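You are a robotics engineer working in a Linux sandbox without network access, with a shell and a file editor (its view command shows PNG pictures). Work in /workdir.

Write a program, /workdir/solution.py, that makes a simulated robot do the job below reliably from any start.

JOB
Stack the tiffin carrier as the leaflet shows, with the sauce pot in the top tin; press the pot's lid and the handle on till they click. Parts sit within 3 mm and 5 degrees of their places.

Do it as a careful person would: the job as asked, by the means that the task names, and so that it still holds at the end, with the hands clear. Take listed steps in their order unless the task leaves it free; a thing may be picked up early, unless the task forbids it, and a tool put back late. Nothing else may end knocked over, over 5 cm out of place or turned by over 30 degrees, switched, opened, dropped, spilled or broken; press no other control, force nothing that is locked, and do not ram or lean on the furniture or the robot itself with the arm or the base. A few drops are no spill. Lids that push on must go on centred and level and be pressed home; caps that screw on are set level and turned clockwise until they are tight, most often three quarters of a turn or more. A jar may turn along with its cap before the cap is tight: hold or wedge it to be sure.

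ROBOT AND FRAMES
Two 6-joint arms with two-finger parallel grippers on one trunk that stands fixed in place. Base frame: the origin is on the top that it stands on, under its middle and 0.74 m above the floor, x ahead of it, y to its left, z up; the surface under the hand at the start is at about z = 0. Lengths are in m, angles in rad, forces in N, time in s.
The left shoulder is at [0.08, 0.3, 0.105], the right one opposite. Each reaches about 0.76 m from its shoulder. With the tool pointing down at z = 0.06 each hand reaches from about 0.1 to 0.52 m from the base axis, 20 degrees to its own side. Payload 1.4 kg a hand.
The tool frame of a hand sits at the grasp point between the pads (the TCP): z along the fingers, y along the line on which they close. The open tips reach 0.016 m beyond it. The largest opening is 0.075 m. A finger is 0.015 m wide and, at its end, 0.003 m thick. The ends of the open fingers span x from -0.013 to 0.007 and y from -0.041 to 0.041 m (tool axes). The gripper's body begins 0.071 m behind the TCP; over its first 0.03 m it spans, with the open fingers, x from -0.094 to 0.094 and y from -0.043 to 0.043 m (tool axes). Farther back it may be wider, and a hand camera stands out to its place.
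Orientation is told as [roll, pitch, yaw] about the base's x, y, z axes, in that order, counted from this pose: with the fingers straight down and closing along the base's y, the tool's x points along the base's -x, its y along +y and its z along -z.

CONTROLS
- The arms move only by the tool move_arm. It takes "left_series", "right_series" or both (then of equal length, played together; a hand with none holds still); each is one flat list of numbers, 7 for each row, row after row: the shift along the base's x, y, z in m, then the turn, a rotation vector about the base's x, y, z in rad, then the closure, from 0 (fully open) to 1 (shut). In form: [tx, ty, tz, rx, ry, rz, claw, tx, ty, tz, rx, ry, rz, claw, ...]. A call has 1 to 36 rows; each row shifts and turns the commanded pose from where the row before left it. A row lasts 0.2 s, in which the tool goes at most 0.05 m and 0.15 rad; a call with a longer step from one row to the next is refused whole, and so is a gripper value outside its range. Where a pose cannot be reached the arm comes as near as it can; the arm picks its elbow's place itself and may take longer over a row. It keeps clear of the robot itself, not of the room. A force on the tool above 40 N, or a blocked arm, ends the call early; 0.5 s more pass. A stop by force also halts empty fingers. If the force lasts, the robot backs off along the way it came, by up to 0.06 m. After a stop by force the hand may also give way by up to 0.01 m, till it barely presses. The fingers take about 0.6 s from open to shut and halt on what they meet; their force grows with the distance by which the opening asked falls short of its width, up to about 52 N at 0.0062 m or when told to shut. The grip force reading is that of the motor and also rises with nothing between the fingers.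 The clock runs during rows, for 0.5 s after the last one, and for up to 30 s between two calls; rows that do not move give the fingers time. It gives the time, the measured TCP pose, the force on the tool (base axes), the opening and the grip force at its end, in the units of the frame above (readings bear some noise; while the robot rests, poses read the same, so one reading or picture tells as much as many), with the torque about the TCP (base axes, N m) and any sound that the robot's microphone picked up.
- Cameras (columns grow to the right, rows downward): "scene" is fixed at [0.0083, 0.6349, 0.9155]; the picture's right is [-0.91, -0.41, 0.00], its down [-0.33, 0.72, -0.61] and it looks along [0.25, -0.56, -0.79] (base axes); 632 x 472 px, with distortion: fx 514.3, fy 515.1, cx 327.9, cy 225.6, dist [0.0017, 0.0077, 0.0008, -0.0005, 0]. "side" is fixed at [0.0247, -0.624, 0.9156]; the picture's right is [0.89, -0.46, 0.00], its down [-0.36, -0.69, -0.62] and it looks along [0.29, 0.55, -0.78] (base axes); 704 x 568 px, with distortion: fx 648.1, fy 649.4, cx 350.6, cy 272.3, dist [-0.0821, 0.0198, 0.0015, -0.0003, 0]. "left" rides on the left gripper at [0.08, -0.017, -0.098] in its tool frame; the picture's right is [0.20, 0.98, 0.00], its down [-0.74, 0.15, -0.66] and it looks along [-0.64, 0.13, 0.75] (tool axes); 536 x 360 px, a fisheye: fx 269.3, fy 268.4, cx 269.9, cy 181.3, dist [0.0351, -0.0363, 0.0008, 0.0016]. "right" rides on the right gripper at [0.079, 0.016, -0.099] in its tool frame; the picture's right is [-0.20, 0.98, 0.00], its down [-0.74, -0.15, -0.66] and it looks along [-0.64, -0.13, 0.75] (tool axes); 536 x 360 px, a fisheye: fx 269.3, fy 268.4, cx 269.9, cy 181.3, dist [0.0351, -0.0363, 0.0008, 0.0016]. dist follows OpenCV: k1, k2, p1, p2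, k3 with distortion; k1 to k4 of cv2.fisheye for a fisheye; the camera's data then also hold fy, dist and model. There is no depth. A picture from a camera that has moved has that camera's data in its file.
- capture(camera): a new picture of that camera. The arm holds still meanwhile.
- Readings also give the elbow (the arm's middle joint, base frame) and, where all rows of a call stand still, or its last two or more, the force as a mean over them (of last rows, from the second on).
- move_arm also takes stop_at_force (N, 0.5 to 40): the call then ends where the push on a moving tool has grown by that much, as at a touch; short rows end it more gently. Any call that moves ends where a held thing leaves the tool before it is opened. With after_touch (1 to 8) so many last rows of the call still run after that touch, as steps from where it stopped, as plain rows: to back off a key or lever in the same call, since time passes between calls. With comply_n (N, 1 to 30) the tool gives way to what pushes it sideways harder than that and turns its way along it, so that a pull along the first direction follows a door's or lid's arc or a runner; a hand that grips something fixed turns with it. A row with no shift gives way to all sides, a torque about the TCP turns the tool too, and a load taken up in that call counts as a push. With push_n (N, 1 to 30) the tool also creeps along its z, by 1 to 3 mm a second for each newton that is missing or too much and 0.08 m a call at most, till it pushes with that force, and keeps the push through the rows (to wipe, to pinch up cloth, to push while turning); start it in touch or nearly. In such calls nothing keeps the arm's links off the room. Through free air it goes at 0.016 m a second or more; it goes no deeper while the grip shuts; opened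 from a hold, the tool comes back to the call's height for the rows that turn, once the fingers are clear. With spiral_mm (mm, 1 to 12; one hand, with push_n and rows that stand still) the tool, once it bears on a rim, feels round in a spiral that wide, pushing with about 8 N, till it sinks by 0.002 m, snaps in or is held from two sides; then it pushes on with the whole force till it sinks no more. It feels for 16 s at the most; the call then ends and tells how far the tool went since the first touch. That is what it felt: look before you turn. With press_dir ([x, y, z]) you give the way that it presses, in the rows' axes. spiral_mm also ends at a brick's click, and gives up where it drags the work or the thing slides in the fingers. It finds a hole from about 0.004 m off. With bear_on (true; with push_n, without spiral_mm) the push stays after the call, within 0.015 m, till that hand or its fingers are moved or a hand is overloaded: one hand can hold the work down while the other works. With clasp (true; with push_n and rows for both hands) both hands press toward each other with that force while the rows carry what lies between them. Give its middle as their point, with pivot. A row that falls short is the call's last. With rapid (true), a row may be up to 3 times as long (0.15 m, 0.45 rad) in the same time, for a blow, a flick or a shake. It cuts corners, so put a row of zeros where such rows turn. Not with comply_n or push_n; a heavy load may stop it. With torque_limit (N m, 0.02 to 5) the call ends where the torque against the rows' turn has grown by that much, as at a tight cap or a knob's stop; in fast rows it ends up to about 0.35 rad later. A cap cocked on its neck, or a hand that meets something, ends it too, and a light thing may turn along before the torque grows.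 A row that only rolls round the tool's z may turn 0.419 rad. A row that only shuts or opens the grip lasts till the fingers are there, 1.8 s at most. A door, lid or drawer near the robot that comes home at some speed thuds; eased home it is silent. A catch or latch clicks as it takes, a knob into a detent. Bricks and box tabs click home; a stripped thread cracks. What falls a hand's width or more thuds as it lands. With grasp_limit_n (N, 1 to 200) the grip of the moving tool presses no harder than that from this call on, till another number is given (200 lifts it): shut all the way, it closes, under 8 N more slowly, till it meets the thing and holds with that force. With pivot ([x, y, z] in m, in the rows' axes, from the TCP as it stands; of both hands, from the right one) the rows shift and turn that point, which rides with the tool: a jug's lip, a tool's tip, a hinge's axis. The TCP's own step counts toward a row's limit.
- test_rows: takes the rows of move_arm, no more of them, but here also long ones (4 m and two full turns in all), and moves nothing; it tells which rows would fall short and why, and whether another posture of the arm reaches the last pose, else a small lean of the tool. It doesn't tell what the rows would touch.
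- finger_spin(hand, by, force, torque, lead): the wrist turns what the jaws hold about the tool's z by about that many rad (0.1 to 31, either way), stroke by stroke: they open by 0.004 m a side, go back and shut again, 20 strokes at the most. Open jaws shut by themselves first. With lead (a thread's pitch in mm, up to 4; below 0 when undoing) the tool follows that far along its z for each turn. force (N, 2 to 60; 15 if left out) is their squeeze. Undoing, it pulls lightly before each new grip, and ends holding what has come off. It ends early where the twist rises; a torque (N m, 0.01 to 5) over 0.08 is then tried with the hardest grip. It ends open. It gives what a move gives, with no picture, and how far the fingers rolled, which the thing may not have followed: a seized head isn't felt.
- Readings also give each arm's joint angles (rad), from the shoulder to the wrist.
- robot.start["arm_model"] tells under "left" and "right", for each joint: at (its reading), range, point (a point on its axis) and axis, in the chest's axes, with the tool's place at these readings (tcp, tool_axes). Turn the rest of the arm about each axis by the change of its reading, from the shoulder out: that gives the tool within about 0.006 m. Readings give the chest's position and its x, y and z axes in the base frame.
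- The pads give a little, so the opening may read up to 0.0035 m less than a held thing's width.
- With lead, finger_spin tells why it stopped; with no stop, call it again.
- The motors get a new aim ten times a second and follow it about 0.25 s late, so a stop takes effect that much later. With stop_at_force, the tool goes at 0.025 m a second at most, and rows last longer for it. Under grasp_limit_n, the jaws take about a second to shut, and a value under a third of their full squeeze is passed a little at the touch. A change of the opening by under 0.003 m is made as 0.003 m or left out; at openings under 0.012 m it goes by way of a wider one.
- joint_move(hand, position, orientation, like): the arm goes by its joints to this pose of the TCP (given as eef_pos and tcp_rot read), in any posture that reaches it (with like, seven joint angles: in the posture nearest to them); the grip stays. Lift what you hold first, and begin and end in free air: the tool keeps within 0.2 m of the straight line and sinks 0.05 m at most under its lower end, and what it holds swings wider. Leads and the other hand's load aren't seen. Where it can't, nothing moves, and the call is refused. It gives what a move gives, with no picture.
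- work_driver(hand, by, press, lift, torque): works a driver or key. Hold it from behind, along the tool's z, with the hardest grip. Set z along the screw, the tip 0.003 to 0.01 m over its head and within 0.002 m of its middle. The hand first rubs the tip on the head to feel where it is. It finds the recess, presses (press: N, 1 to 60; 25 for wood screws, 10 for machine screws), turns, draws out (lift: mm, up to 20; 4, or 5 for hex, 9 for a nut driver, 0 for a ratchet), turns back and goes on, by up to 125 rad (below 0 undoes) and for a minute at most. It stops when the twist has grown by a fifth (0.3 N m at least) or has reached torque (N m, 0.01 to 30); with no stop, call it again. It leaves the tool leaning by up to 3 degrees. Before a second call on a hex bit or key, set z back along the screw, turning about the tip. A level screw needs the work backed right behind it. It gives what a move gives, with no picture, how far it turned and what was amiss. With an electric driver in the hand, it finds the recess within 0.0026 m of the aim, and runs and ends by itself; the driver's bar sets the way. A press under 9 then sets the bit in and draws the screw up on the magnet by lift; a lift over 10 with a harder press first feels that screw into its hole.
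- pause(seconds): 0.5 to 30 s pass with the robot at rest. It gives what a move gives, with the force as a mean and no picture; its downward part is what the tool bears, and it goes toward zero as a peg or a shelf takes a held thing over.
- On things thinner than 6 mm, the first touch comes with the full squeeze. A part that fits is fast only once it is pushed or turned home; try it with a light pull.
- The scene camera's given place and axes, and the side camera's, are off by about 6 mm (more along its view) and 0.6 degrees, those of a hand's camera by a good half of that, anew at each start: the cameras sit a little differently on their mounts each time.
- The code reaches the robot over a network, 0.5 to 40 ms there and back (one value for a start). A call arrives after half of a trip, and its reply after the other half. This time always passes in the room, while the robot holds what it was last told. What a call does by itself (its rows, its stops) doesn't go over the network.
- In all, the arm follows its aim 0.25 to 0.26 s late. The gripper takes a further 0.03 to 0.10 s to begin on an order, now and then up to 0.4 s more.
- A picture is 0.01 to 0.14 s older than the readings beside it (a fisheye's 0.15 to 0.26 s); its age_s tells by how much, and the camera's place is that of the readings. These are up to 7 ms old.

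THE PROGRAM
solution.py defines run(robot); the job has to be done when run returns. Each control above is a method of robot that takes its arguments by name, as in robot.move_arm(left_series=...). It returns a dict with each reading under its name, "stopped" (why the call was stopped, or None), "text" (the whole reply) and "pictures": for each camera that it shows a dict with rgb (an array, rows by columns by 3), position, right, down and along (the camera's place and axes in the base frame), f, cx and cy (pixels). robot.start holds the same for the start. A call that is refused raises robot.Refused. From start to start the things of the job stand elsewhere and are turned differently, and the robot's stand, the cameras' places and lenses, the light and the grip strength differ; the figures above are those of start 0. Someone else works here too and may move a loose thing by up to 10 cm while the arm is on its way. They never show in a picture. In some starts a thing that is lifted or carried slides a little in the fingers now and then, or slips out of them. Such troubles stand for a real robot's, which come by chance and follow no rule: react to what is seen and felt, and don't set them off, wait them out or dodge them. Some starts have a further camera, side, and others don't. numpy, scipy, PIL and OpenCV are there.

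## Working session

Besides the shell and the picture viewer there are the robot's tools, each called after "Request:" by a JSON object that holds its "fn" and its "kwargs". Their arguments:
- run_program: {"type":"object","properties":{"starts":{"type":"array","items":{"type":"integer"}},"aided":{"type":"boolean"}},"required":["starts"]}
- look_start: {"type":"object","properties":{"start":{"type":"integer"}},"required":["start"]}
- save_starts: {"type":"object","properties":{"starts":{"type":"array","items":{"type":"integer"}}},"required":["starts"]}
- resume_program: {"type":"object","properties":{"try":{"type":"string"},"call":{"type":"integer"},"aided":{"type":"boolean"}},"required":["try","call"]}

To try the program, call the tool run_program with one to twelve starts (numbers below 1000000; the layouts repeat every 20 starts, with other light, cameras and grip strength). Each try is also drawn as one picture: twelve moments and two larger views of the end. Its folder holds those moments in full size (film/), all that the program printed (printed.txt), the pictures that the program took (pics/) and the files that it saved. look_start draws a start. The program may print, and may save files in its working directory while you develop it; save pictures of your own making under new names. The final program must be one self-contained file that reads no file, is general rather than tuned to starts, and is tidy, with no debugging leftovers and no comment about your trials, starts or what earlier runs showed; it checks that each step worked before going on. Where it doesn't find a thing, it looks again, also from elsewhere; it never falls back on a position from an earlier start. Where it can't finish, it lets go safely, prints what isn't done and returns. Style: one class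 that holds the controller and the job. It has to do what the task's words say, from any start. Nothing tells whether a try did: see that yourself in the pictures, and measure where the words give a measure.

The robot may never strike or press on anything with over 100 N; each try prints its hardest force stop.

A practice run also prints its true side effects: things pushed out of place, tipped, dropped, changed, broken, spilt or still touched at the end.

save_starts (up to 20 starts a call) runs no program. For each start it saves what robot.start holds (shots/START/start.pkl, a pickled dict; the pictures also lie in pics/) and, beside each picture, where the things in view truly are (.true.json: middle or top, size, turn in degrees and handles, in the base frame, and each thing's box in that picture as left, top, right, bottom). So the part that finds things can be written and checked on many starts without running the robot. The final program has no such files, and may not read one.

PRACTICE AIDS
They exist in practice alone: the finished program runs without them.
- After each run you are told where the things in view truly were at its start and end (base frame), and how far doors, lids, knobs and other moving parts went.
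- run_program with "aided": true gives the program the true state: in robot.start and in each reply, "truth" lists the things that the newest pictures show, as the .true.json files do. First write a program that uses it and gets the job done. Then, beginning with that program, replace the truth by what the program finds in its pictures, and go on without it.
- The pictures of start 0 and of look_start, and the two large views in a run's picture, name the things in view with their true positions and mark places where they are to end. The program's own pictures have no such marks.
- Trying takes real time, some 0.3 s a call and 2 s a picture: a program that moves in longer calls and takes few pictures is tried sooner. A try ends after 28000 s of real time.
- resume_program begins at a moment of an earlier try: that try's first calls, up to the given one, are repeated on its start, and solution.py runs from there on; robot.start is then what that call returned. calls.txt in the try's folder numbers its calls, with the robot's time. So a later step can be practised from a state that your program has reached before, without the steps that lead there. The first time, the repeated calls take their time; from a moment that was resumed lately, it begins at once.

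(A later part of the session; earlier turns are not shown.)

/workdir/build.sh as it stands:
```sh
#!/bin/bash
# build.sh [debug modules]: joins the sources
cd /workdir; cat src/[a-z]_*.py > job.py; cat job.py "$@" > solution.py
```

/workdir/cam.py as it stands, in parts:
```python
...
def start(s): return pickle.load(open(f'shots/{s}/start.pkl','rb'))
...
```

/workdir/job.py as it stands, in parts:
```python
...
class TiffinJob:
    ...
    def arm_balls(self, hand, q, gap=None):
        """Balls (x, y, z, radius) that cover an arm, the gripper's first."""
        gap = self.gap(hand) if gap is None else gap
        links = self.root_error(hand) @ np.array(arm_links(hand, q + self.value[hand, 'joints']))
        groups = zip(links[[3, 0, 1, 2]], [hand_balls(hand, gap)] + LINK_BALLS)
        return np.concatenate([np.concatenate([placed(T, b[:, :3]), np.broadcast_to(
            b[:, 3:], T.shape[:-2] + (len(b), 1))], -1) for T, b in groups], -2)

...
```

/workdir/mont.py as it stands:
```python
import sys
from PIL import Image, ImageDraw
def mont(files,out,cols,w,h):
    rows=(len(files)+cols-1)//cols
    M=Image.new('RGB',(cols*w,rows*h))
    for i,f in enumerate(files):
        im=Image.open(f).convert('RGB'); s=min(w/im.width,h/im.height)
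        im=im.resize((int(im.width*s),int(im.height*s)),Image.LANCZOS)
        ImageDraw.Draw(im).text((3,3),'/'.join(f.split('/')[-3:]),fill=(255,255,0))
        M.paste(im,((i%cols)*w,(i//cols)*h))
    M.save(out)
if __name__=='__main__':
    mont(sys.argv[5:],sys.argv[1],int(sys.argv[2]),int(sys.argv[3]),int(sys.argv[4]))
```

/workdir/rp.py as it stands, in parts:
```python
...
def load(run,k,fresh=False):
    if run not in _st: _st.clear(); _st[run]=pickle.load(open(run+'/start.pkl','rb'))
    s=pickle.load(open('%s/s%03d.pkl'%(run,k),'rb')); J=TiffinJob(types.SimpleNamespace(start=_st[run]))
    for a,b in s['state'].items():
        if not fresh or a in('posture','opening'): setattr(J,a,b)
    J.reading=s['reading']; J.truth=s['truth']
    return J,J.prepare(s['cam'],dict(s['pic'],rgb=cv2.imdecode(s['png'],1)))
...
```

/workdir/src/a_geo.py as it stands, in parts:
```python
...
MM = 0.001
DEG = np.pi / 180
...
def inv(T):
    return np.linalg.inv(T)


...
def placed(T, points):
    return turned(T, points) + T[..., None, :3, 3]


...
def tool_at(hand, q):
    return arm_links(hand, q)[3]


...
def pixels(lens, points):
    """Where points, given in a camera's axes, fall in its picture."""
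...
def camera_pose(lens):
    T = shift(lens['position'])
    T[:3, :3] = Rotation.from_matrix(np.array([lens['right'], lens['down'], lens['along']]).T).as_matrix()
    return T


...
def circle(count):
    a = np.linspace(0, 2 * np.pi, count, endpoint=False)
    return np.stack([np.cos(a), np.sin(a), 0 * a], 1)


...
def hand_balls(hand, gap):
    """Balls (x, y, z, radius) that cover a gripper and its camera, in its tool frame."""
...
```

```bash
cd /workdir && cat src/f_look.py src/g_job.py
```

```text
    # ------------------------------------------------------------ looking

    def slack(self, name):
        """How far a part may have moved unnoticed."""
        if name in self.holder:
            return spread(4, 4, 5, 5)
        if name in self.done:
            return spread(1.5, 1, 1.5, 2)
        return spread(3, 0.2, 0.1, 3) if name == 'frame' else spread(4, 2, 3, 4)

    def look(self, camera, names):
        """Takes a picture and measures these parts in it, the nearest first; gives view and fits."""
        view, fits = self.snap(camera), {}
        eye = self.camera(camera)[:3, 3]
        names = [name for name in names if name in self.value and name != 'leaflet' and camera in SIDE]
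        for name in sorted(names, key=lambda n: np.linalg.norm(self.part(n)[:3, 3] - eye) + 0.1 * (n in ('frame', 'handle'))):
            fits[name] = self.track(view, name, self.slack(name))
        return view, fits

    def scan(self, camera, wanted=None):
        """Measures all known parts in a new picture and looks for those that are missing."""
        view, fits = self.look(camera, self.known())
        for name in PROOF:
            lost = fits.get(name) is False or (name == wanted and not fits.get(name))
            if fits.get(name):
                self.misses[name] = 0
            elif name == 'leaflet':
                fits[name] = name in self.value or ('frame' in self.value and self.detect_leaflet(view))
            elif (lost or name not in self.value) and name not in self.holder and name not in self.done:
                self.misses[name] += lost
                fits[name] = self.detect(view, name)
                if self.misses[name] > 1 and not (name == 'frame' and self.done):
                    self.value.pop(name, None)
        return fits

    def go_and_see(self, hand, spot, sight, distances, elevations, crowd=()):
        """Takes a hand's camera to the best vantage on a spot that it can get to."""
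        if self.opening[hand] != OPEN:
            self.set_fingers(hand, OPEN)
        for posture in self.vantages(hand, spot, sight, distances, elevations, crowd)[:3]:
            with contextlib.suppress(Trouble):
                self.travel(hand, posture)
                return
        raise Trouble(f'the {hand} camera finds no vantage')

    def overlook(self, hand, spot, radius, wanted=None):
        """Looks at the ground round a spot from a new side."""
        ring = np.vstack([spot + UP * height + circle(12) * radius * share for share, height in ((0.4, 0.03), (1, 0), (1, 0.05))])
        if wanted in ('frame', 'leaflet'):
            ring = np.vstack([ring, ring + UP * 0.2])
        last = self.camera(hand)[:3, 3]

        def sight():
            eye = self.camera(hand)[:3, 3]
            return (self.in_sight(hand, ring, wanted).mean() - 0.5 * (np.linalg.norm(eye - last) < 0.07)
                    - 0.7 * np.linalg.norm(eye - spot))

        self.park(OTHER[hand])
        self.go_and_see(hand, ring.mean(0), sight, (0.14 + radius, 0.24 + radius), (35, 62))
        return self.scan(hand, wanted)

    def spot_to_try(self, name):
        """Where to look for a part: where it was, where pictures hinted at it, or anywhere."""
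        radius = 0.04 if name in ('pot', 'lid') else 0.08
        if name in self.value:
            return self.part(name)[:3, 3], radius
        if name == 'leaflet':
            return self.part('frame')[:3, 3] + [0.2, 0, 0], 0.22
        middle = self.part('frame')[1, 3] if 'frame' in self.value else 0.05
        taken = [self.part(other)[:3, 3] for other in self.known() if other != 'leaflet']
        hints = np.array([hint for hint in self.hints[name] if abs(hint[1] - middle) < 0.54
                          and all(np.linalg.norm(hint - spot) > 0.06 for spot in taken)])
        if not len(hints):
            return self.random.uniform([0.22, middle - 0.44, 0], [0.5, middle + 0.44, 0]), 0.13
        close = np.linalg.norm(hints[:, None] - hints, axis=2) < 0.06
        close = close[close.sum(1).argmax()]
        self.hints[name] = list(hints[~close])
        return hints[close].mean(0), radius + 0.01

    def find(self, name, attempts=16):
        """Gets a good look at a part, searching for it if need be."""
        for attempt in range(attempts):
            if attempt % 4 == 2 or not (attempt or self.hints[name] or name in self.value):
                self.scan_from_afar()
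                if name == 'leaflet' and name in self.value:
                    return
            spot, radius = self.spot_to_try(name)
            hand = 'left' if spot[1] > 0.15 * (attempt > 0) * (-1) ** attempt else 'right'
            with contextlib.suppress(Trouble):
                if self.overlook(OTHER[hand] if self.held(hand) else hand, spot, radius, name).get(name):
                    return
        raise Trouble(f'the {name} part is not to be found')

    def scan_from_afar(self):
        for hand in SIDE:
            with contextlib.suppress(Trouble):
                self.park(hand)
        for camera in self.lenses:
            if camera not in SIDE:
                self.scan(camera)

    def survey(self):
        """Draws the arms back and looks for all the parts."""
        for hand in SIDE:
            self.follow(hand, [self.leg(hand, self.posture[hand], PARK, False)], 0.025)
        self.scan_from_afar()
        for hand in SIDE:
            for x, y in ((0.42, 0.33), (0.34, 0.08)):
                with contextlib.suppress(Trouble):
                    self.overlook(hand, np.array([x, y * SIDE[hand], 0]), 0.15)
        if 'frame' not in self.value:
            self.find('frame')
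        for hand in SIDE:
            self.tie_to_frame(hand)
        for name in ('leaflet', *STEPS):
            if name not in self.value:
                with contextlib.suppress(Trouble):
                    self.find(name, 5)

    def tie_to_frame(self, hand):
        """Shows the frame to a hand's camera, which calibrates that arm for work at the stack."""
        for _ in range(4):
            if 'frame' not in self.value:
                self.find('frame')
            with contextlib.suppress(Trouble):
                if self.overlook(hand, self.part('frame')[:3, 3], 0.08, 'frame').get('frame'):
                    return

    # ------------------------------------------------------------ taking and letting go

    def grips(self, hand, name):
        width = STEPS[name]['width'] * MM
        return max(width - 7 * MM, 1.2 * MM) < self.gap(hand) < width + 6 * MM

    def loosen(self, name, cov):
        """From now on a part is believed to ride with nothing."""
        T = self.part(name)
        self.holder.pop(name, None)
        if name in self.done:
            self.done.remove(name)
        self.believe(name, T, cov)

    def check_hold(self, hand):
        """Makes sure that a hand still holds its part."""
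        name = self.held(hand)
        if name and not self.grips(hand, name):
            self.loosen(name, spread(25, 5, 6, 25))
            T = self.value[name]
            self.value[name] = shift([*T[:2, 3], BOARD]) @ spin('z', yaw_of(T))
            raise Trouble(f'the {name} part slipped out of the fingers')

    def see_in_hand(self, hand):
        """Measures how the part sits between the fingers; tells whether it was seen."""
        name = self.held(hand)
        view, fits = self.look(hand, [name])
        return bool(fits[name] or self.track(view, name, spread(8, 8, 14, 14)))

    def take(self, name):
        """Picks a part up, looking at it on the way."""
        ease, _, hand, grasp = self.choose_grasp(name, self.part(name))
        if ease < -0.2:
            raise Trouble(f'no hand gets at the {name} part')
        planned, step = self.part(name), STEPS[name]
        self.park(OTHER[hand])
        self.set_fingers(hand, (step['width'] + TAKING_ROOM) * MM)
        self.travel(hand, self.joints_to(hand, self.backed_off(name, planned @ grasp, 0.045)))
        for by, within in ((0.045, 4 * MM), (0.022, 1.5 * MM)):
            self.creep(hand, self.backed_off(name, self.part(name) @ grasp, by), within)
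            fit = self.look(hand, [name])[1][name]
            if not fit or np.linalg.norm((self.part(name) - planned)[:3, 3]) > 0.03:
                raise Trouble(f'the {name} part is not where it was')
        self.creep(hand, self.backed_off(name, self.part(name) @ grasp, 0.022), 1.5 * MM)
        if self.creep(hand, self.part(name) @ grasp, 1.2 * MM):
            self.set_fingers(hand, 0, grasp_limit_n=step['squeeze'])
        if not self.grips(hand, name):
            self.withdraw(hand, name)
            raise Trouble(f'the fingers missed the {name} part')
        self.believe(name, inv(self.tool(hand)) @ self.part(name), spread(2, 2, 3, 3))
        self.holder[name] = hand
        if self.at_stack(name):
            self.see_in_hand(hand)
            return
        taken = self.tool(hand)
        self.glide(hand, shift(UP * 0.055) @ taken)
        self.check_hold(hand)
        if not self.see_in_hand(hand):
            self.put_down(hand, taken)
            raise Trouble(f'the {name} part is not seen in the hand')

    def withdraw(self, hand, name):
        """Opens the fingers a little and draws them off a part."""
        self.set_fingers(hand, (STEPS[name]['width'] + LEAVING_ROOM) * MM)
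        self.creep(hand, self.backed_off(name, self.tool(hand), 0.024), 4 * MM)

    def release(self, hand):
        name = self.held(hand)
        self.loosen(name, spread(2, 2, 3, 3))
        self.withdraw(hand, name)

    def put_down(self, hand, tool):
        """Lowers the held part onto what is under it, at about this pose of the tool, and lets go."""
        self.creep(hand, shift(UP * 0.008) @ tool, 2 * MM, 4)
        self.touch_down(hand, 9)
        self.release(hand)

    def set_down(self, hand):
        """Lays the held part on a free spot of the board, turned so that it is easy to take again."""
        name, draw, count = self.held(hand), self.random, 1500
        rests = np.array([rest @ turn for rest, _ in self.resting_poses(name) for turn in spin('z', [0, np.pi])])
        spots = self.part('frame')[:3, 3] + draw.uniform([-0.11, -0.35, 0], [0.06, 0.35, 0], (count, 3))
        poses = shift(spots) @ spin('z', draw.uniform(0, 2 * np.pi, count)) @ draw.choice(rests, count)
        skin, tools = placed(poses, SHAPES[name]['skin']), poses @ inv(self.value[name])
        room = np.min([self.part_distance(other, skin).min(-1) for other in self.known() if other != name], 0)
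        ease = self.ease(hand, name, np.array([shift(UP * 0.055) @ tools, self.backed_off(name, tools, 0.024), tools]),
                         LEAVING_ROOM)
        poses = poses[(room > 0.025) & (ease > 0.25)][:10]
        if not len(poses):
            raise Trouble(f'there is no spot to set the {name} part down')
        tool = max(poses, key=lambda T: self.choose_grasp(name, T)[1]) @ inv(self.value[name])
        self.park(OTHER[hand])
        self.travel(hand, self.joints_to(hand, shift(UP * 0.055) @ tool))
        self.put_down(hand, tool)

    # ------------------------------------------------------------ stacking

    def next_part(self):
        return next((name for name in STEPS if name not in self.done), None)

    def at_stack(self, name):
        """Whether a part is in or right over its place."""
        if name not in self.value or 'frame' not in self.value:
            return False
        return np.linalg.norm((self.part(name) - self.part('frame'))[:2, 3]) < 0.035

    def seated(self, name):
        across, upward, tilt = self.off_place(name)
        return (across < (4.5 if 'guides' in SHAPES[name] else 3) * MM and abs(upward) < 3 * MM and tilt < 4.5 * DEG
                and ('click' not in STEPS[name] or name in self.clicked))

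    def off_place(self, name, height=0.0):
        """How far a part is from a height over its place: across, upward, and in tilt."""
        T, points = self.part(name), SHAPES[name].get('guides', np.zeros((1, 3)))
        misses = placed(T, points) - placed(shift(UP * height) @ self.place_of(name), points)
        return np.linalg.norm(misses[..., :2], axis=-1).max(-1).min(), misses[0, :, 2].mean(), tilt_of(T)

    def post_observer(self, hand, name, turn):
        """Sets the free hand's camera where it sees a part go in; gives the cameras to use."""
        observer, way = OTHER[hand], self.way_in(name, self.place_of(name)[turn])
        q = self.joints_to(hand, way @ inv(self.value[name]))

        def sight():
            with self.imagine({hand: q[1]}):
                above = self.share_seen(observer, name) + 0.6 * self.share_seen(observer, STEPS[name]['on'])
            with self.imagine({hand: q[-1]}):
                return above + 0.5 * self.share_seen(observer, name)

        try:
            self.go_and_see(observer, way[2, :3, 3] + 0.02 * UP, sight, (0.17, 0.3), (10, 65),
                            list(self.loaded_balls(hand, q[[0, 1, 3, 5]])))
        except Trouble:
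            self.park(observer)
            return [hand]
        return [observer, hand]

    def watch(self, name, cameras):
        """Measures a part and the stack with these cameras; both have to be seen."""
        stack = ['frame', *self.done[-2:]]
        fits = [self.look(camera, [name] + stack)[1] for camera in cameras]
        if not any(fit[other] for fit in fits for other in stack):
            raise Trouble('the stack is not where it was')
        out_of_sight = name in self.holder and all(fit[name] is None for fit in fits)
        if not any(fit[name] for fit in fits) and not out_of_sight:
            raise Trouble(f'the {name} part is not seen at the stack')

    def hold_over(self, name, turn, height, within):
        """Brings the held part to a height over its place; False if something is in the way."""
        target = shift(UP * height) @ self.place_of(name)[turn]
        return self.creep(self.holder[name], target @ inv(self.value[name]), within)

    def line_up(self, name, turn, height, cameras, within):
        for attempt in range(8):
            if not self.hold_over(name, turn, height, 0.7 * within):
                raise Trouble(f'the {name} part meets something over the stack')
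            self.watch(name, cameras)
            across, upward, tilt = self.off_place(name, height)
            if across < within * (1 + 0.1 * attempt) and abs(upward) < 3 * MM and tilt < 1.5 * DEG:
                return
        raise Trouble(f'the {name} part does not line up')

    def lower(self, name, turn, cameras):
        """Lets a lined-up part down into its place, stage by stage."""
        step = STEPS[name]
        heights = [step['entry'] - 14, *range(step['entry'] - 45, 20, -45), 10] if name in TINS else []
        for height in heights:
            free = self.hold_over(name, turn, height * MM, 2.5 * MM)
            self.doubt('frame', spread(0.5, 0, 0, 0.3))
            self.watch(name, cameras)
            across, upward, tilt = self.off_place(name, height * MM)
            if across > 5 * MM or tilt > 4 * DEG or (upward > 4 * MM and not free):
                raise Trouble(f'the {name} tin sticks on the rods')
        rest = step.get('click', 0) * MM
        self.hold_over(name, turn, rest + MM, 1.5 * MM)
        self.touch_down(self.holder[name], 3)
        self.doubt('frame', spread(0.5, 0, 0, 0.3))
        self.watch(name, cameras)
        across, upward, tilt = self.off_place(name, rest)
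        if max(across, upward) > (5 if name in TINS else 3.5) * MM or tilt > 4 * DEG:
            raise Trouble(f'the {name} part does not go down into its place')

    def lift_off(self, hand, name):
        """Draws the held part up from its place and out from over the stack."""
        places = self.place_of(name)
        turn = np.linalg.norm(gap_between(self.part(name), places), axis=1).argmin()
        for height in np.arange(self.off_place(name)[1] + 0.03, STEPS[name]['hover'] * MM, 0.03):
            self.hold_over(name, turn, height, 3 * MM)
        for T in self.way_in(name, places[turn])[1::-1]:
            self.creep(hand, T @ inv(self.value[name]), 2.5 * MM)

    def put(self, hand, name):
        """Carries the held part to the stack and sets it into its place."""
        step = STEPS[name]
        ease = self.ease_of_placing(hand, name, inv(self.value[name])[None])[:, 0]
        turn = ease.argmax()
        if ease[turn] < -0.15:
            self.set_down(hand)
            return
        cameras = self.post_observer(hand, name, turn)
        gate = self.way_in(name, self.place_of(name)[turn])[0] @ inv(self.value[name])
        self.travel(hand, self.joints_to(hand, gate))
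        self.watch(name, cameras)
        self.creep(hand, self.way_in(name, self.place_of(name)[turn])[0] @ inv(self.value[name]), 2.5 * MM)
        if step['entry'] < step['hover']:
            self.line_up(name, turn, step['hover'] * MM, cameras, 2.5 * MM)
        self.line_up(name, turn, step['entry'] * MM, cameras, 1.2 * MM)
        self.lower(name, turn, cameras)
        if 'click' in step:
            self.press(hand, name)
            self.doubt('frame', spread(2, 0, 0, 1))
            self.doubt(name, spread(2, 3, 3, 3))
            self.watch(name, cameras)
        self.release(hand)
        self.watch(name, cameras)

    def count_in(self, name):
        """From now on a part that sits in its place rides with the frame."""
        T, places = self.part(name), self.place_of(name)
        place = places[np.linalg.norm(gap_between(T, places), axis=1).argmin()]
        between = moved(place, gap_between(place, T) * [0.5, 0.5, 0.3, 0, 0, 0])
        self.believe(name, inv(self.part('frame')) @ between, spread(0.8, 0.8, 0.7, 0.7))
        self.done.append(name)

    def try_to_stack(self, name):
        """Goes on with a part from wherever it is now."""
        fresh = name not in self.holder
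        if fresh:
            self.find(name)
            if self.at_stack(name) and self.seated(name):
                return self.count_in(name)
            self.take(name)
        hand = self.holder[name]
        self.check_hold(hand)
        if self.at_stack(name):
            self.lift_off(hand, name)
        if self.setbacks:
            self.tie_to_frame(OTHER[hand])
            if not self.see_in_hand(hand) or self.setbacks % 3 == 0 and not fresh:
                return self.set_down(hand)
        self.put(hand, name)
        if self.at_stack(name) and self.seated(name):
            self.count_in(name)

    def stack(self, name):
        """Sets one part into its place, beginning again after any trouble."""
        reason = f'the {name} part does not sit right'
        for self.setbacks in range(8):
            try:
                self.try_to_stack(name)
            except Trouble as trouble:
                reason = trouble
            if name in self.done:
                return
        raise Trouble(reason)

    def stand_clear(self, hand):
        """Sets down whatever a hand still holds and draws its arm back."""
        for _ in range(3):
            with contextlib.suppress(Trouble, self.robot.Refused):
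                name = self.held(hand)
                if name and self.at_stack(name):
                    self.lift_off(hand, name)
                if name:
                    self.set_down(hand)
                return self.park(hand)
        print(f'The {hand} arm could not be drawn back.')

    def work(self):
        """Does the job, leaves the hands clear and tells what is not done."""
        try:
            self.survey()
            for name in STEPS:
                self.stack(name)
        except (Trouble, self.robot.Refused) as trouble:
            print(f'Stopped, because {trouble}.')
        for hand in sorted(SIDE, key=lambda hand: -self.tool(hand)[0, 3]):
            self.stand_clear(hand)
        missing = [name for name in STEPS if name not in self.done]
        print('Not in place: ' + ', '.join(missing) + '.' if missing else 'The tiffin carrier is stacked and closed.')


def run(robot):
    TiffinJob(robot).work()
```

```bash
cd /workdir && sed -n 286,320p src/b_see.py && cat dbg.py x1.py x3.py rp.py ptest.py && ls runs | tail -20
```

```text
                best, local = best @ pose(step), dict(local, uv=local['uv'] + local['motion'] @ step)
            else:
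                yield best
            for taken in (starts[0], step_of(inv(T) @ best)):
                starts = starts[np.square((starts - taken) @ seen['slope'].T).mean(1) > 2.5 ** 2]
            if not len(starts):
                return

    def match(self, view, seen, reach):
        """For each sample, the offset of the best edge along its normal, its strength, and
        whether it runs the right way."""
        normals, tangents = seen['normals'][:, None], seen['normals'][:, None, ::-1] * [1, -1]
        offsets = np.arange(-reach - 1, reach + 1.01, 0.25)
        line = seen['uv'][:, None] + normals * offsets[:, None]
        lines = [cv2.remap(view['channels'], (line + k * tangents).astype(np.float32), None,
                           cv2.INTER_LINEAR, borderMode=cv2.BORDER_REPLICATE) for k in (-1.2, 0, 1.2)]
        profile, offsets = sum(lines) / 3, offsets[4:-4]
        change, askew = (profile[:, 6:] - profile[:, :-6]) / 1.5, (lines[2] - lines[0])[:, 4:-4] / 2.4
        strength = np.zeros(change.shape[:2])
        for cue in set(seen['cues']):
            strength[seen['cues'] == cue] = self.response(change[seen['cues'] == cue], cue)
        left, middle, right = strength[:, :-2], strength[:, 1:-1], strength[:, 2:]
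        peaks = np.where((middle >= left) & (middle > right), middle, 0).clip(0)
        at = np.arange(len(line)), (np.sqrt(peaks) * np.exp(-0.5 * (offsets / reach) ** 2)).argmax(1)
        bend = np.minimum(left[at] - 2 * middle[at] + right[at], -1e-6)
        true_way = np.linalg.norm(askew[at], axis=1) < 0.45 * np.linalg.norm(change[:, 1:-1][at], axis=1) + 0.004
        return offsets[at[1]] + (0.125 * (left[at] - right[at]) / bend).clip(-0.2, 0.2), peaks[at], true_way

    def support(self, view, seen):
        """The share of the samples that lie on an edge."""
        if not len(seen['uv']):
            return 0.0
        offset, strength, true_way = self.match(view, seen, 1.5)
        return ((np.abs(offset) < 1) & (strength > 0.014) & true_way) @ seen['weights'] / (seen['weights'].sum() + 2)



import pickle, time
NAMES={'green':'green tiffin tin','yellow':'yellow tiffin tin','blue':'blue tiffin tin','pink':'pink tiffin tin','pot':'white sauce pot','lid':'red pot lid','cover':'cream tiffin cover','handle':'tiffin handle','frame':'tiffin frame','leaflet':'tiffin carrier leaflet'}
MID={'pot':13.5,'lid':8,'cover':14,'handle':28.5,'frame':104.5}
class Spy:
    def __init__(s,robot,job): s.r=robot; s.job=job; s.start=robot.start; s.Refused=robot.Refused; s.n=0
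    def __getattr__(s,k):
        def call(**kw):
            r=getattr(s.r,k)(**kw); s.n+=1
            for t in r.get('truth') or []: s.job.truth[t['name']]=dict(t,at=s.n)
            extra={a:b for a,b in r.items() if not a.startswith(('left_','right_','chest','text','truth','pictures','time')) and b is not None and 'joints allow' not in a and a!='taken'}
            if extra: s.job.log('   !',k,extra)
            return r
        return call
class Dbg(TiffinJob):
    def __init__(s,robot):
        s.truth={}; s.f=open('log.txt','w'); s.k=0; s.t0=time.time(); s.views=[]
        super().__init__(Spy(robot,s)); pickle.dump(robot.start,open('start.pkl','wb'))
    def log(s,*a):
        print('[%d|%.0f]'%(s.robot.n,time.time()-s.t0),*a,file=s.f,flush=True)
    def err(s,n):
        t=s.truth.get(NAMES[n])
        if not t or n not in s.value: return ''
        T=s.part(n); c=placed(T,np.array([[96.5,0,128] if n=='leaflet' else [0,0,MID.get(n,22.5)]])*MM)[0]
        e=((c-t['centre'])*1e3).round(1); y=(yaw_of(T)/DEG-t['yaw']+90+(90 if n=='leaflet' else 0))%180-90
        return 'e%s%s t%.0f/%d%s'%(e,' y%.1f'%y if 'turn' in SHAPES[n] else '',tilt_of(T)/DEG,t['tilt'],'' if t['at']==s.robot.n else ' (old)')
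    def true(s,n):
        t=s.truth.get(NAMES[n]); return t and (t['centre'],t['yaw'],t['tilt'],t.get('foot_top_z'))
    def flush(s):
        if s.views:
            view,k,marks=s.views.pop(); S=2
            im=cv2.resize(view['rgb'],None,fx=S,fy=S,interpolation=cv2.INTER_CUBIC)
            for n,uv in marks.items():
                for u in uv:
                    x,y=((u+.5)*S).astype(int); im[max(y-1,0):y+1,max(x-1,0):x+1]=(0,255,0) if n!='green' else (255,0,255)
            cv2.imwrite('o%03d.jpg'%k,im[...,::-1])
    def mark(s,view,n):
        if n in s.value and s.views:
            T=inv(s.camera(view['camera']))@s.part(n); s.views[-1][2][n]=s.samples(view,n,T)['uv']
    def snap(s,cam):
        s.flush(); v=super().snap(cam); s.k+=1; s.views.append((v,s.k,{})); s.log('PIC',s.k,cam)
        pickle.dump(dict(cam=cam,png=cv2.imencode('.png',v['rgb'])[1],pic={k:x for k,x in v.items() if k not in('rgb','channels','maps','chroma','slopes')},truth=s.truth,
            state={k:getattr(s,k) for k in ('value','index','cov','holder','posture','opening','done')},call=s.robot.n,reading={k:x for k,x in s.reading.items() if k not in ('pictures','truth')}),open('s%03d.pkl'%s.k,'wb'))
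        return v
    def track(s,view,n,*a,**k):
        f=super().track(view,n,*a,**k)
        if f is not None: s.mark(view,n); s.log('    ',n,'sup %.2f sh %.2f sur %.0f'%(f['support'],f['share'],f['surprise']) if f else 'FAIL',s.err(n))
        return f
    def adopt(s,view,n,f):
        super().adopt(view,n,f); s.mark(view,n); s.log('     NEW',n,'sup %.2f sh %.2f'%(f['support'],f['share']),s.err(n))
    def find(s,n,*a,**k): s.log('FIND',n); return super().find(n,*a,**k)
    def route(s,h,g,l):
        t=time.process_time(); r=super().route(h,g,l); s.log('route',h,len(r),'%.1fs'%(time.process_time()-t)); return r
    def force(s,h): return np.round(s.reading[h+'_force'],1)
def mm(step): return np.concatenate([step[:3]/MM,step[3:]/DEG]).round(1)
class X(Dbg):
    def off_place(s,n,h=0.):
        r=super().off_place(n,h); t=s.true(n); s.log('  off %s h%.0f: %.1f %.1f t%.1f'%(n,h/MM,r[0]/MM,r[1]/MM,r[2]/DEG),*[s.force(x) for x in s.holder.values()],t and t[:3],s.true('frame')[:2]); return r
    def choose_grasp(s,n,p):
        r=super().choose_grasp(n,p); s.log('GRASP',n,r[2],'take %.2f both %.2f'%r[:2],'lean %.0f'%(np.arccos(-r[3][2,2])/DEG)); return r
    def set_fingers(s,h,o,**k):
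        super().set_fingers(h,o,**k)
        if o==0: s.log('  GAP %.4f force %.0f'%(s.gap(h),s.reading[h+'_finger_force']),s.force(h))
    def creep(s,h,t,w,*a,**k):
        n=s.robot.n; r=super().creep(h,t,w,*a,**k); s.log('  creep' if r else 'BLOCKED',s.robot.n-n,mm(gap_between(s.tool(h),t)),s.force(h)); return r
    def follow(s,h,l,p,**k):
        r=super().follow(h,l,p,**k)
        if getattr(s,'pressing',0): s.log('  push',s.wrench(h).round(1),(s.tool(h)[:3,3]/MM).round(1),l[0][-1].round(2),s.clicked)
        return r
    def press(s,h,p):
        s.pressing=1; r=super().press(h,p); s.pressing=0; s.log('PRESS',s.clicked); return r
    def post_observer(s,*a):
        r=super().post_observer(*a); s.log('OBS',r); return r
    def set_down(s,h): s.log('SETDOWN'); return super().set_down(h)
    def count_in(s,n): s.log('DONE',n,s.true(n)); return super().count_in(n)
    def try_to_stack(s,n):
        try: return super().try_to_stack(n)
        except Trouble as e: s.log('TROUBLE',e); raise
def run(robot):
    J=X(robot)
    try: J.work()
    finally:
        J.flush(); print(*[l.strip()[:90] for l in open('log.txt') if 'TROUBLE' in l or 'heard' in l or 'SETDOWN' in l][:14],sep='\n'); print(J.robot.n,'calls')
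def run(robot):
    J=X(robot)
    s=pickle.load(open(RESUME,'rb')); st=pickle.load(open(RESUME.rsplit('/',1)[0]+'/start.pkl','rb'))
    import types
    K=TiffinJob(types.SimpleNamespace(start=st)); J.lenses,J.mount,J.balance=K.lenses,K.mount,K.balance
    for a,b in s['state'].items(): setattr(J,a,b)
    J.truth=s['truth']; J.robot.n=s['call']
    try:
        for name in STEPS:
            if name not in J.done: J.stack(name)
        for h in SIDE: J.park(h)
    finally:
        J.flush()
import sys,pickle,types,glob,time,os
from job import *
import job
from otest import NAMES,MID,grid
_st={}
def load(run,k,fresh=False):
    if run not in _st: _st.clear(); _st[run]=pickle.load(open(run+'/start.pkl','rb'))
    s=pickle.load(open('%s/s%03d.pkl'%(run,k),'rb')); J=TiffinJob(types.SimpleNamespace(start=_st[run]))
    for a,b in s['state'].items():
        if not fresh or a in('posture','opening'): setattr(J,a,b)
    J.reading=s['reading']; J.truth=s['truth']
    return J,J.prepare(s['cam'],dict(s['pic'],rgb=cv2.imdecode(s['png'],1)))
def wrong(J,view,n,fit):
    t=J.truth.get(NAMES[n]); T=J.camera(view['camera'])@fit['pose']
    c=placed(T,np.array([[96.5,0,128] if n=='leaflet' else [0,0,MID.get(n,22.5)]])*MM)[0]
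    e=np.linalg.norm(c-t['centre']); y=abs((yaw_of(T)/DEG-t['yaw']+90+(90 if n=='leaflet' else 0))%180-90)*('turn' in SHAPES[n])
    return e,y,abs(tilt_of(T)/DEG-t['tilt'])
def show(J,view,n,T,S=380,label=''):
    seen=J.samples(view,n,T); uv=seen['uv']
    m=J.match(view,seen,1.5); ok=(np.abs(m[0])<1)&(m[1]>0.014)&m[2]
    c=(uv.min(0)+uv.max(0))/2; r=np.ptp(uv,axis=0).max()/2*1.2+4; k=S/2/r
    im=cv2.warpAffine(view['rgb'],np.array([[k,0,S/2-k*c[0]],[0,k,S/2-k*c[1]]]),(S,S),flags=cv2.INTER_CUBIC)
    im=(255*(im/255.)**.75).astype(np.uint8)
    for u,o in zip((uv-c)*k+S/2,ok): cv2.circle(im,tuple(int(a) for a in u),1,(0,255,0) if o else (255,0,0),-1)
    cv2.putText(im,label,(2,12),0,.42,(255,255,0),1); return im
import sys,pickle,types,json,time,glob
from job import *
from otest import NAMES,MID
def load(i,rng=None):
    st=pickle.load(open('shots/%d/start.pkl'%i,'rb')); J=TiffinJob(types.SimpleNamespace(start=st))
    tr={}
    for f in glob.glob('shots/%d/pics/*.true.json'%i):
        d=json.load(open(f)); d=d['things'] if isinstance(d,dict) else d
        for t in d: tr[t['name']]=t
    for n,full in NAMES.items():
        t=tr[full]; c=np.array(t['centre'],float); yaw=t['yaw']*DEG
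        if n=='leaflet': T=shift(c)@spin('z',yaw+np.pi/2)@shift(-np.array([96.5,0,128])*MM)
        elif n=='handle' and t['tilt']>50:
            T=shift(c)@spin('z',yaw)@spin('x',(95 if rng is None or rng.random()<.5 else -95)*DEG)@shift([0,0,-.0285])
        else: T=shift(c)@spin('z',yaw)@shift([0,0,-MID.get(n,22.5)*MM])
        J.believe(n,T,spread(1,1,1,1))
    J.posture={h:PARK.copy() for h in SIDE}
    return J
def desc(J,n,g):
    T=J.part(n)@g; lean=np.arccos(-g[2,2])/DEG
    return 'lean%2.0f'%lean
if __name__=='__main__':
    rng=np.random.default_rng(int(sys.argv[1]))
    for i in range(20):
        J=load(i,rng); out=[]; t0=time.time()
        for n in STEPS:
            e0,e,h,g=J.choose_grasp(n,J.part(n)); out.append('%s%5.2f %s'%(h[0].upper(),e,desc(J,n,g)[4:])+(' (%.2f)'%e0 if e<=0 else ''))
            J.value[n]=J.place_of(n)[0]
        print('%2d'%i,'|'.join(out),'%.0fs'%(time.time()-t0))
010_start0
010_start159
011_start0
012_start0
013_start0
013_start159
014_start0
014_start159
015_start203
015_start205
015_start207
015_start216
016_start301
016_start302
016_start304
016_start305
016_start306
016_start308
016_start309
016_start310
```

```bash
cd /workdir && grep -n -B12 -A12 "body" runs/016_start306/log.txt | cut -c1-260 | head -90; ls runs/016_start306 | head -5; ls runs/016_start306/film
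```

```text
266-[287|597]      handle sup 0.72 sh 0.46 sur 5 e[ 0.  -9.3 -2.4] y-0.4 t95/95
267-[287|597]      NEW blue sup 0.86 sh 0.74 e[-2.2 -8.3 -0.1] y-0.0 t0/0
268-[287|598] GRASP blue left take 0.96 both 0.96 lean 45
269-[287|598] route right 1 0.0s
270-[290|607] route left 2 0.1s
271-[293|617]   creep 0 [ 0.6 -0.9 -0.1 -0.1 -0.1 -0.1] [-0.1  0.6  1.3]
272-[294|618] PIC 63 left
273-[294|619]      blue sup 0.84 sh 0.67 sur 24 e[-1.5 -7.7 -1.9] y-0.2 t0/0
274-[296|623]   creep 2 [ 0.1  1.3 -0.5  0.2 -0.  -0.2] [1.1 0.3 0.9]
275-[297|625] PIC 64 left
276-[297|625]      blue sup 0.75 sh 0.71 sur 3 e[-1.5 -7.6 -1.8] y-0.3 t0/0
277-[303|632]   creep 6 [-0.3 -1.   0.7 -0.3 -0.2  0.1] [ 0.5  0.1 -0.2]
278:[306|638]    ! move_arm {'stopped': "stopped in row 2 (left hand): the arm was blocked (hand on the robot's body); the commanded pose is now the measured one", 'stops so far': 1, 'stopped in row 2 (left hand)': "the arm was blocked (hand on the robot's bod
279-[307|639]    ! pause {'stops so far': 1}
280-[308|641]    ! pause {'stops so far': 1}
281-[309|643]    ! move_arm {'stops so far': 1}
282-[310|644]    ! pause {'stops so far': 1}
283:[311|646]    ! move_arm {'stopped': "stopped in row 2 (left hand): the arm was blocked (hand on the robot's body); the commanded pose is now the measured one", 'stops so far': 2, 'stopped in row 2 (left hand)': "the arm was blocked (hand on the robot's bod
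284-[312|647]    ! pause {'stops so far': 2}
285-[313|649]    ! move_arm {'stops so far': 2}
286-[314|650]    ! pause {'stops so far': 2}
287-[314|650]   creep 11 [ 0.2  0.1 -2.4 -0.2  0.3  0.3] [0.4 0.8 3.4]
288-[315|652]    ! move_arm {'stops so far': 2}
289-[316|654]    ! pause {'stops so far': 2}
290-[316|654]   GAP 0.0040 force 54 [ 2.1 -1.1  3.4]
291-[317|659]    ! move_arm {'stops so far': 2}
292-[318|662]    ! pause {'stops so far': 2}
293-[319|664]    ! pause {'stops so far': 2}
294-[320|665] PIC 65 left
295-[320|665]      blue sup 0.73 sh 0.55 sur 2 e[ 2.1 -7.9 -1.2] y-0.6 t3/3
calls.txt
film
film.png
log.txt
o001.jpg
00_0s.png
01_44s.png
02_113s.png
03_163s.png
04_224s.png
05_345s.png
06_488s.png
07_753s.png
08_884s.png
09_1041s.png
10_1282s.png
11_1468s.png
```

View /workdir/start0/pics/000_side.png

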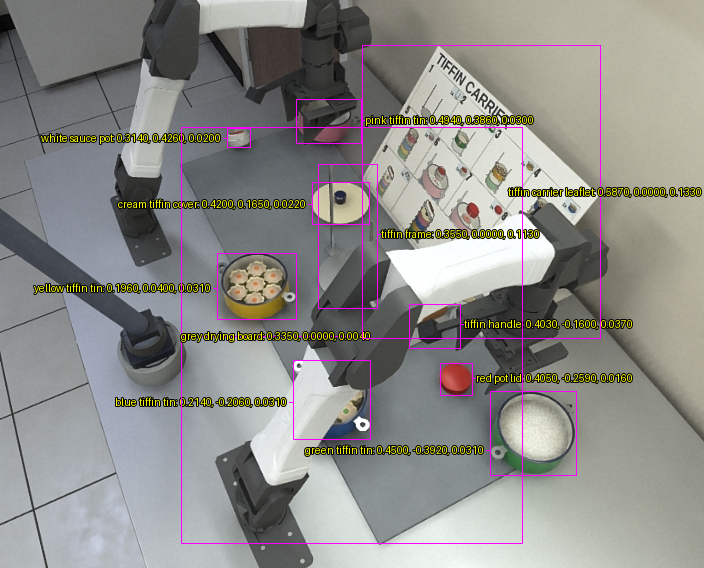

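```bash
cd /workdir && export OMP_NUM_THREADS=1 && ./build.sh dbg.py x1.py && cat > t1.py <<'E'
from rp import *
J,v=load('runs/016_start306',65)
st=pickle.load(open('runs/016_start306/start.pkl','rb'))
print(list(st['pictures']))
out=[]
for run in ('runs/016_start306','runs/016_start301','runs/016_start302'):
  st=pickle.load(open(run+'/start.pkl','rb'))
  for cam in ('scene','side'):
    if cam not in st['pictures']: continue
    p=st['pictures'][cam]; S=3
    im=cv2.resize(p['rgb'],None,fx=S,fy=S,interpolation=cv2.INTER_CUBIC)
    B=inv(camera_pose(p))
    for r,z in ((60,0),(60,150),(35,150),(35,300),(35,450)):
        for u in pixels(p,placed(B,(circle(60)*r+[0,0,z])*MM)): cv2.circle(im,tuple(((u+.5)*S).astype(int)),1,(0,255,0),-1)
    c=(pixels(p,placed(B,np.array([[0,0,.15]])))[0]*S).astype(int)
    im=cv2.copyMakeBorder(im,400,400,400,400,0)[c[1]+100:c[1]+700,c[0]+100:c[0]+700]
    out.append(im)
cv2.imwrite('v/a.png',np.hstack(out[:3])[...,::-1])
q=J.posture['left']; print(q.round(2))
b=J.arm_balls('left',q); b2=b.copy()
T=tool_at('left',q); hb=hand_balls('left',0.018); P=placed(T,hb[:,:3])
for i in np.argsort(np.hypot(*P.T[:2])-hb[:,3])[:8]: print(i,(P[i]*1e3).round(),hb[i]*1e3,(np.hypot(*P[i,:2])-hb[i,3])*1e3, (b[i,:3]*1e3).round())
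print(J.value['left','root'],J.value['left','joints']/DEG)
E
python t1.py; grep -n "body" runs/016_start306/log.txt | cut -c1-900 | head -1
```

```text
['scene', 'right', 'left', 'side']
[-1.54 -0.64  2.49  0.48 -0.2  -0.17]
30 [ 60.  41. 226.] [-78. -32. -82.  20.] 52.694221084558926 [ 82.  44. 202.]
33 [ 55.  57. 207.] [-53. -32. -82.  20.] 59.536673327026776 [ 76.  62. 185.]
13 [ 67.  43. 196.] [-56. -25. -62.  16.] 63.618147275532515 [ 94.  51. 172.]
14 [ 72.  31. 220.] [-82. -23. -68.  15.] 63.83832270155521 [101.  37. 194.]
12 [ 60.  59. 174.] [-28. -27. -60.  16.] 68.38462430687837 [ 86.  69. 152.]
36 [ 51.  73. 189.] [-28. -32. -82.  20.] 69.03417296146056 [ 71.  80. 169.]
10 [ 77.  40. 170.] [-40. -17. -40.  11.] 75.33773772179497 [103.  51. 145.]
9 [ 71.  52. 155.] [-20. -19. -40.  12.] 76.06896604655272 [ 96.  65. 132.]
[ 0.02450704 -0.00497106 -0.00667926  0.00185804 -0.01591148  0.00046531] [ 0.2285131   0.29568513  0.50735981  5.44230062  2.25879346 -2.2471643 ]
278:[306|638]    ! move_arm {'stopped': "stopped in row 2 (left hand): the arm was blocked (hand on the robot's body); the commanded pose is now the measured one", 'stops so far': 1, 'stopped in row 2 (left hand)': "the arm was blocked (hand on the robot's body); the commanded pose is now the measured one"}
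```

View /workdir/v/a.png

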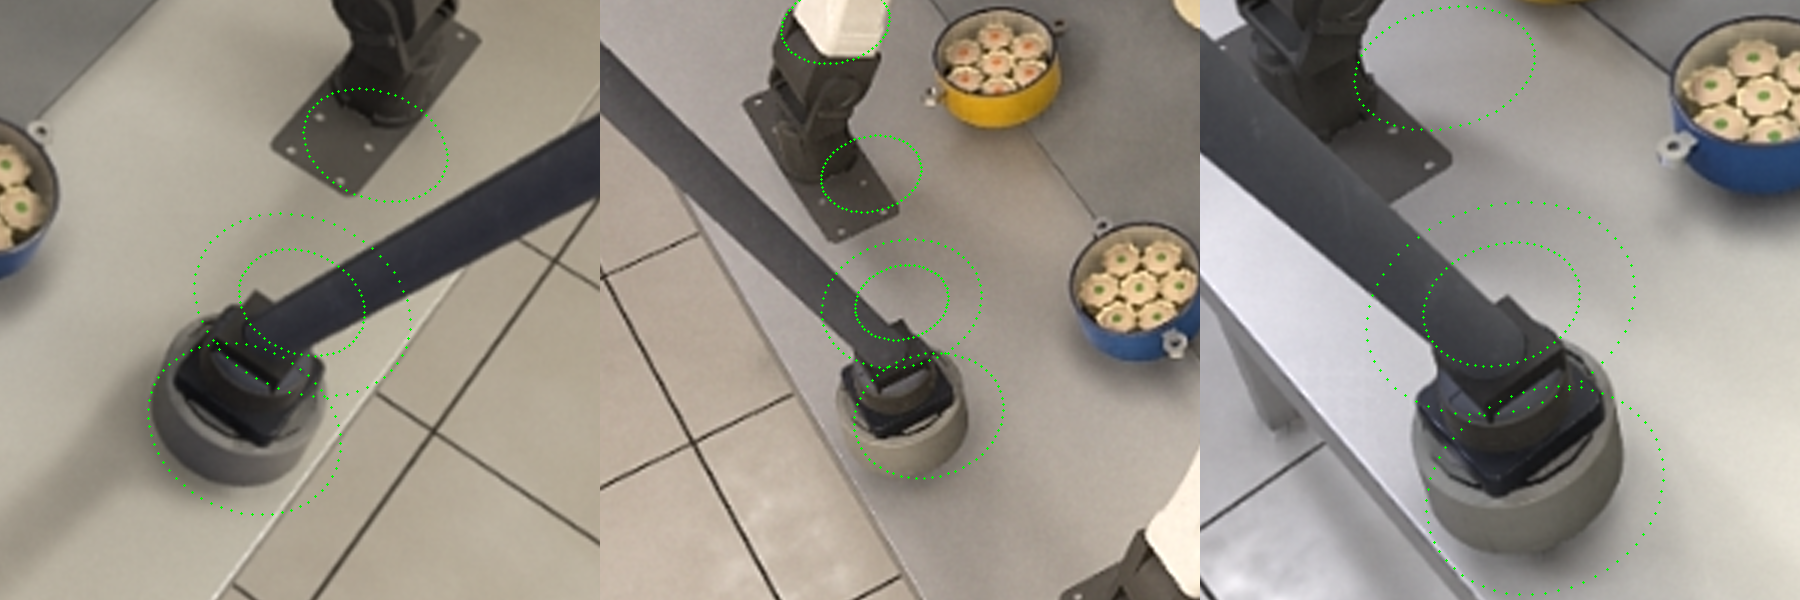

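```bash
cd /workdir && sed -n 300,314p runs/016_start306/calls.txt | cut -c1-220; cp solution.py solution_dbg.py; cat > solution.py <<'E'
def run(robot):
    s=robot.start
    print({k:v for k,v in s.items() if k.startswith('left')})
    for c in ('scene','side','right','left'):
        robot.capture(camera=c)
E
```

```text
300 521.4 s pause
301 522.5 s pause
302 523.4 s move_arm
303 524.4 s pause
304 526.9 s move_arm
305 527.9 s pause
306 529.3 s move_arm
307 530.4 s pause
308 531.4 s pause
309 532.3 s move_arm
310 533.3 s pause
311 534.7 s move_arm
312 535.8 s pause
313 536.7 s move_arm
314 537.7 s pause
```

Request:
{"fn": "resume_program", "kwargs": {"try": "016_start306", "call": 306}}

```text
start 306: the program ran to its end; ended at 529 s after 4 calls; force stops 0; side effects: none; picture: runs/017_start306/film.png
truly, at the start (base frame, m): green tiffin tin middle [0.555, -0.246, 0.029], turned 86.0 degrees; yellow tiffin tin middle [0.233, 0.283, 0.031], turned -175.0 degrees; blue tiffin tin middle [0.215, -0.006, 0.029], turned 86.0 degrees; pink tiffin tin middle [0.473, 0.508, 0.031], turned 179.0 degrees; white sauce pot middle [0.494, 0.374, 0.022], turned 140.0 degrees; cream tiffin cover middle [0.47, 0.265, 0.022], turned -90.0 degrees; red pot lid middle [0.402, -0.235, 0.016], turned -58.0 degrees; tiffin handle middle [0.403, -0.108, 0.019], turned -72.0 degrees; tiffin frame middle [0.405, 0.1, 0.113], turned -90.0 degrees; grey drying board middle [0.385, 0.1, 0.004], turned -90.0 degrees; label feeder middle [0.321, -0.55, 0.038], turned -90.0 degrees; delivery label middle [0.295, -0.55, 0.075], turned -90.0 degrees; tiffin carrier leaflet middle [0.637, 0.1, 0.133], turned -90.0 degrees; prawn dumpling pack middle [0.125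, -0.565, 0.02], turned -87.0 degrees
truly, at the end (base frame, m): green tiffin tin middle [0.405, 0.1, 0.035], turned 90.0 degrees; yellow tiffin tin middle [0.405, 0.099, 0.076], turned 89.0 degrees; blue tiffin tin middle [0.168, 0.064, 0.023], turned 57.0 degrees; pink tiffin tin middle [0.473, 0.508, 0.031], turned 179.0 degrees; white sauce pot middle [0.494, 0.374, 0.022], turned 140.0 degrees; cream tiffin cover middle [0.47, 0.265, 0.022], turned -90.0 degrees; red pot lid middle [0.402, -0.235, 0.016], turned -58.0 degrees; tiffin handle middle [0.403, -0.108, 0.019], turned -72.0 degrees; grey drying board middle [0.385, 0.1, 0.004], turned -90.0 degrees; delivery label middle [0.295, -0.55, 0.075], turned -90.0 degrees; tiffin frame middle [0.405, 0.099, 0.113], turned -91.0 degrees; label feeder middle [0.321, -0.55, 0.038], turned -90.0 degrees; prawn dumpling pack middle [0.125, -0.565, 0.02], turned -87.0 degrees; chicken dumpling pack middle [0.025, -0.565, 0.02], turned -87.0 degrees
truly, parts that move: brown carton left top flap turns from 90 (shut) to 0 (open) degrees: 0 at the start, 0 to 0 on the way, 0 at the end; brown carton left wall turns from 90 (shut) to 0 (open) degrees: 2 at the start, 2 to 2 on the way, 2 at the end
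{'left_eef_pos': [0.0956, 0.0334, 0.0746], 'left_tcp_rot': [0.023, -0.894, -1.302], 'left_force': [0.2, 0.3, -0.1], 'left_torque': [0.05, 0.01, -0.03], 'left_finger_gap': 0.0182, 'left_finger_force': 0.1, 'left_joint angles': [1.543, -0.618, 0.0, 2.669, 0.215, 1.78, 0.154], 'left_elbow': [0.0562, 0.4331, 0.3201], "left joints allow a turn about the tool's z of": [2.269, -1.92]}
```

```bash
cd /workdir && cp solution_dbg.py solution.py; ls runs/017_start306/pics; python mont.py v/a.png 2 900 720 runs/017_start306/pics/*.png
```

```text
348_scene.json
348_scene.png
349_side.json
349_side.png
350_right.json
350_right.png
351_left.json
351_left.png
```

View /workdir/v/a.png

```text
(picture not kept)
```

```bash
cd /workdir && cat > solution.py <<'E'
def run(robot):
    for d in ([0,0,-.02],[0,0,-.04],[-.02,0,0],[-.04,0,0],[-.07,0,0],[0,-.03,0],[-.04,-.03,0],[-.04,-.03,.1],[.02,0,-.03],[.04,0,-.03]):
        r=robot.test_rows(left_series=d+[0,0,0,0.76])
        print(d,r['text'][:260].replace('\n',' '))
E
```

```text
(no output)
```

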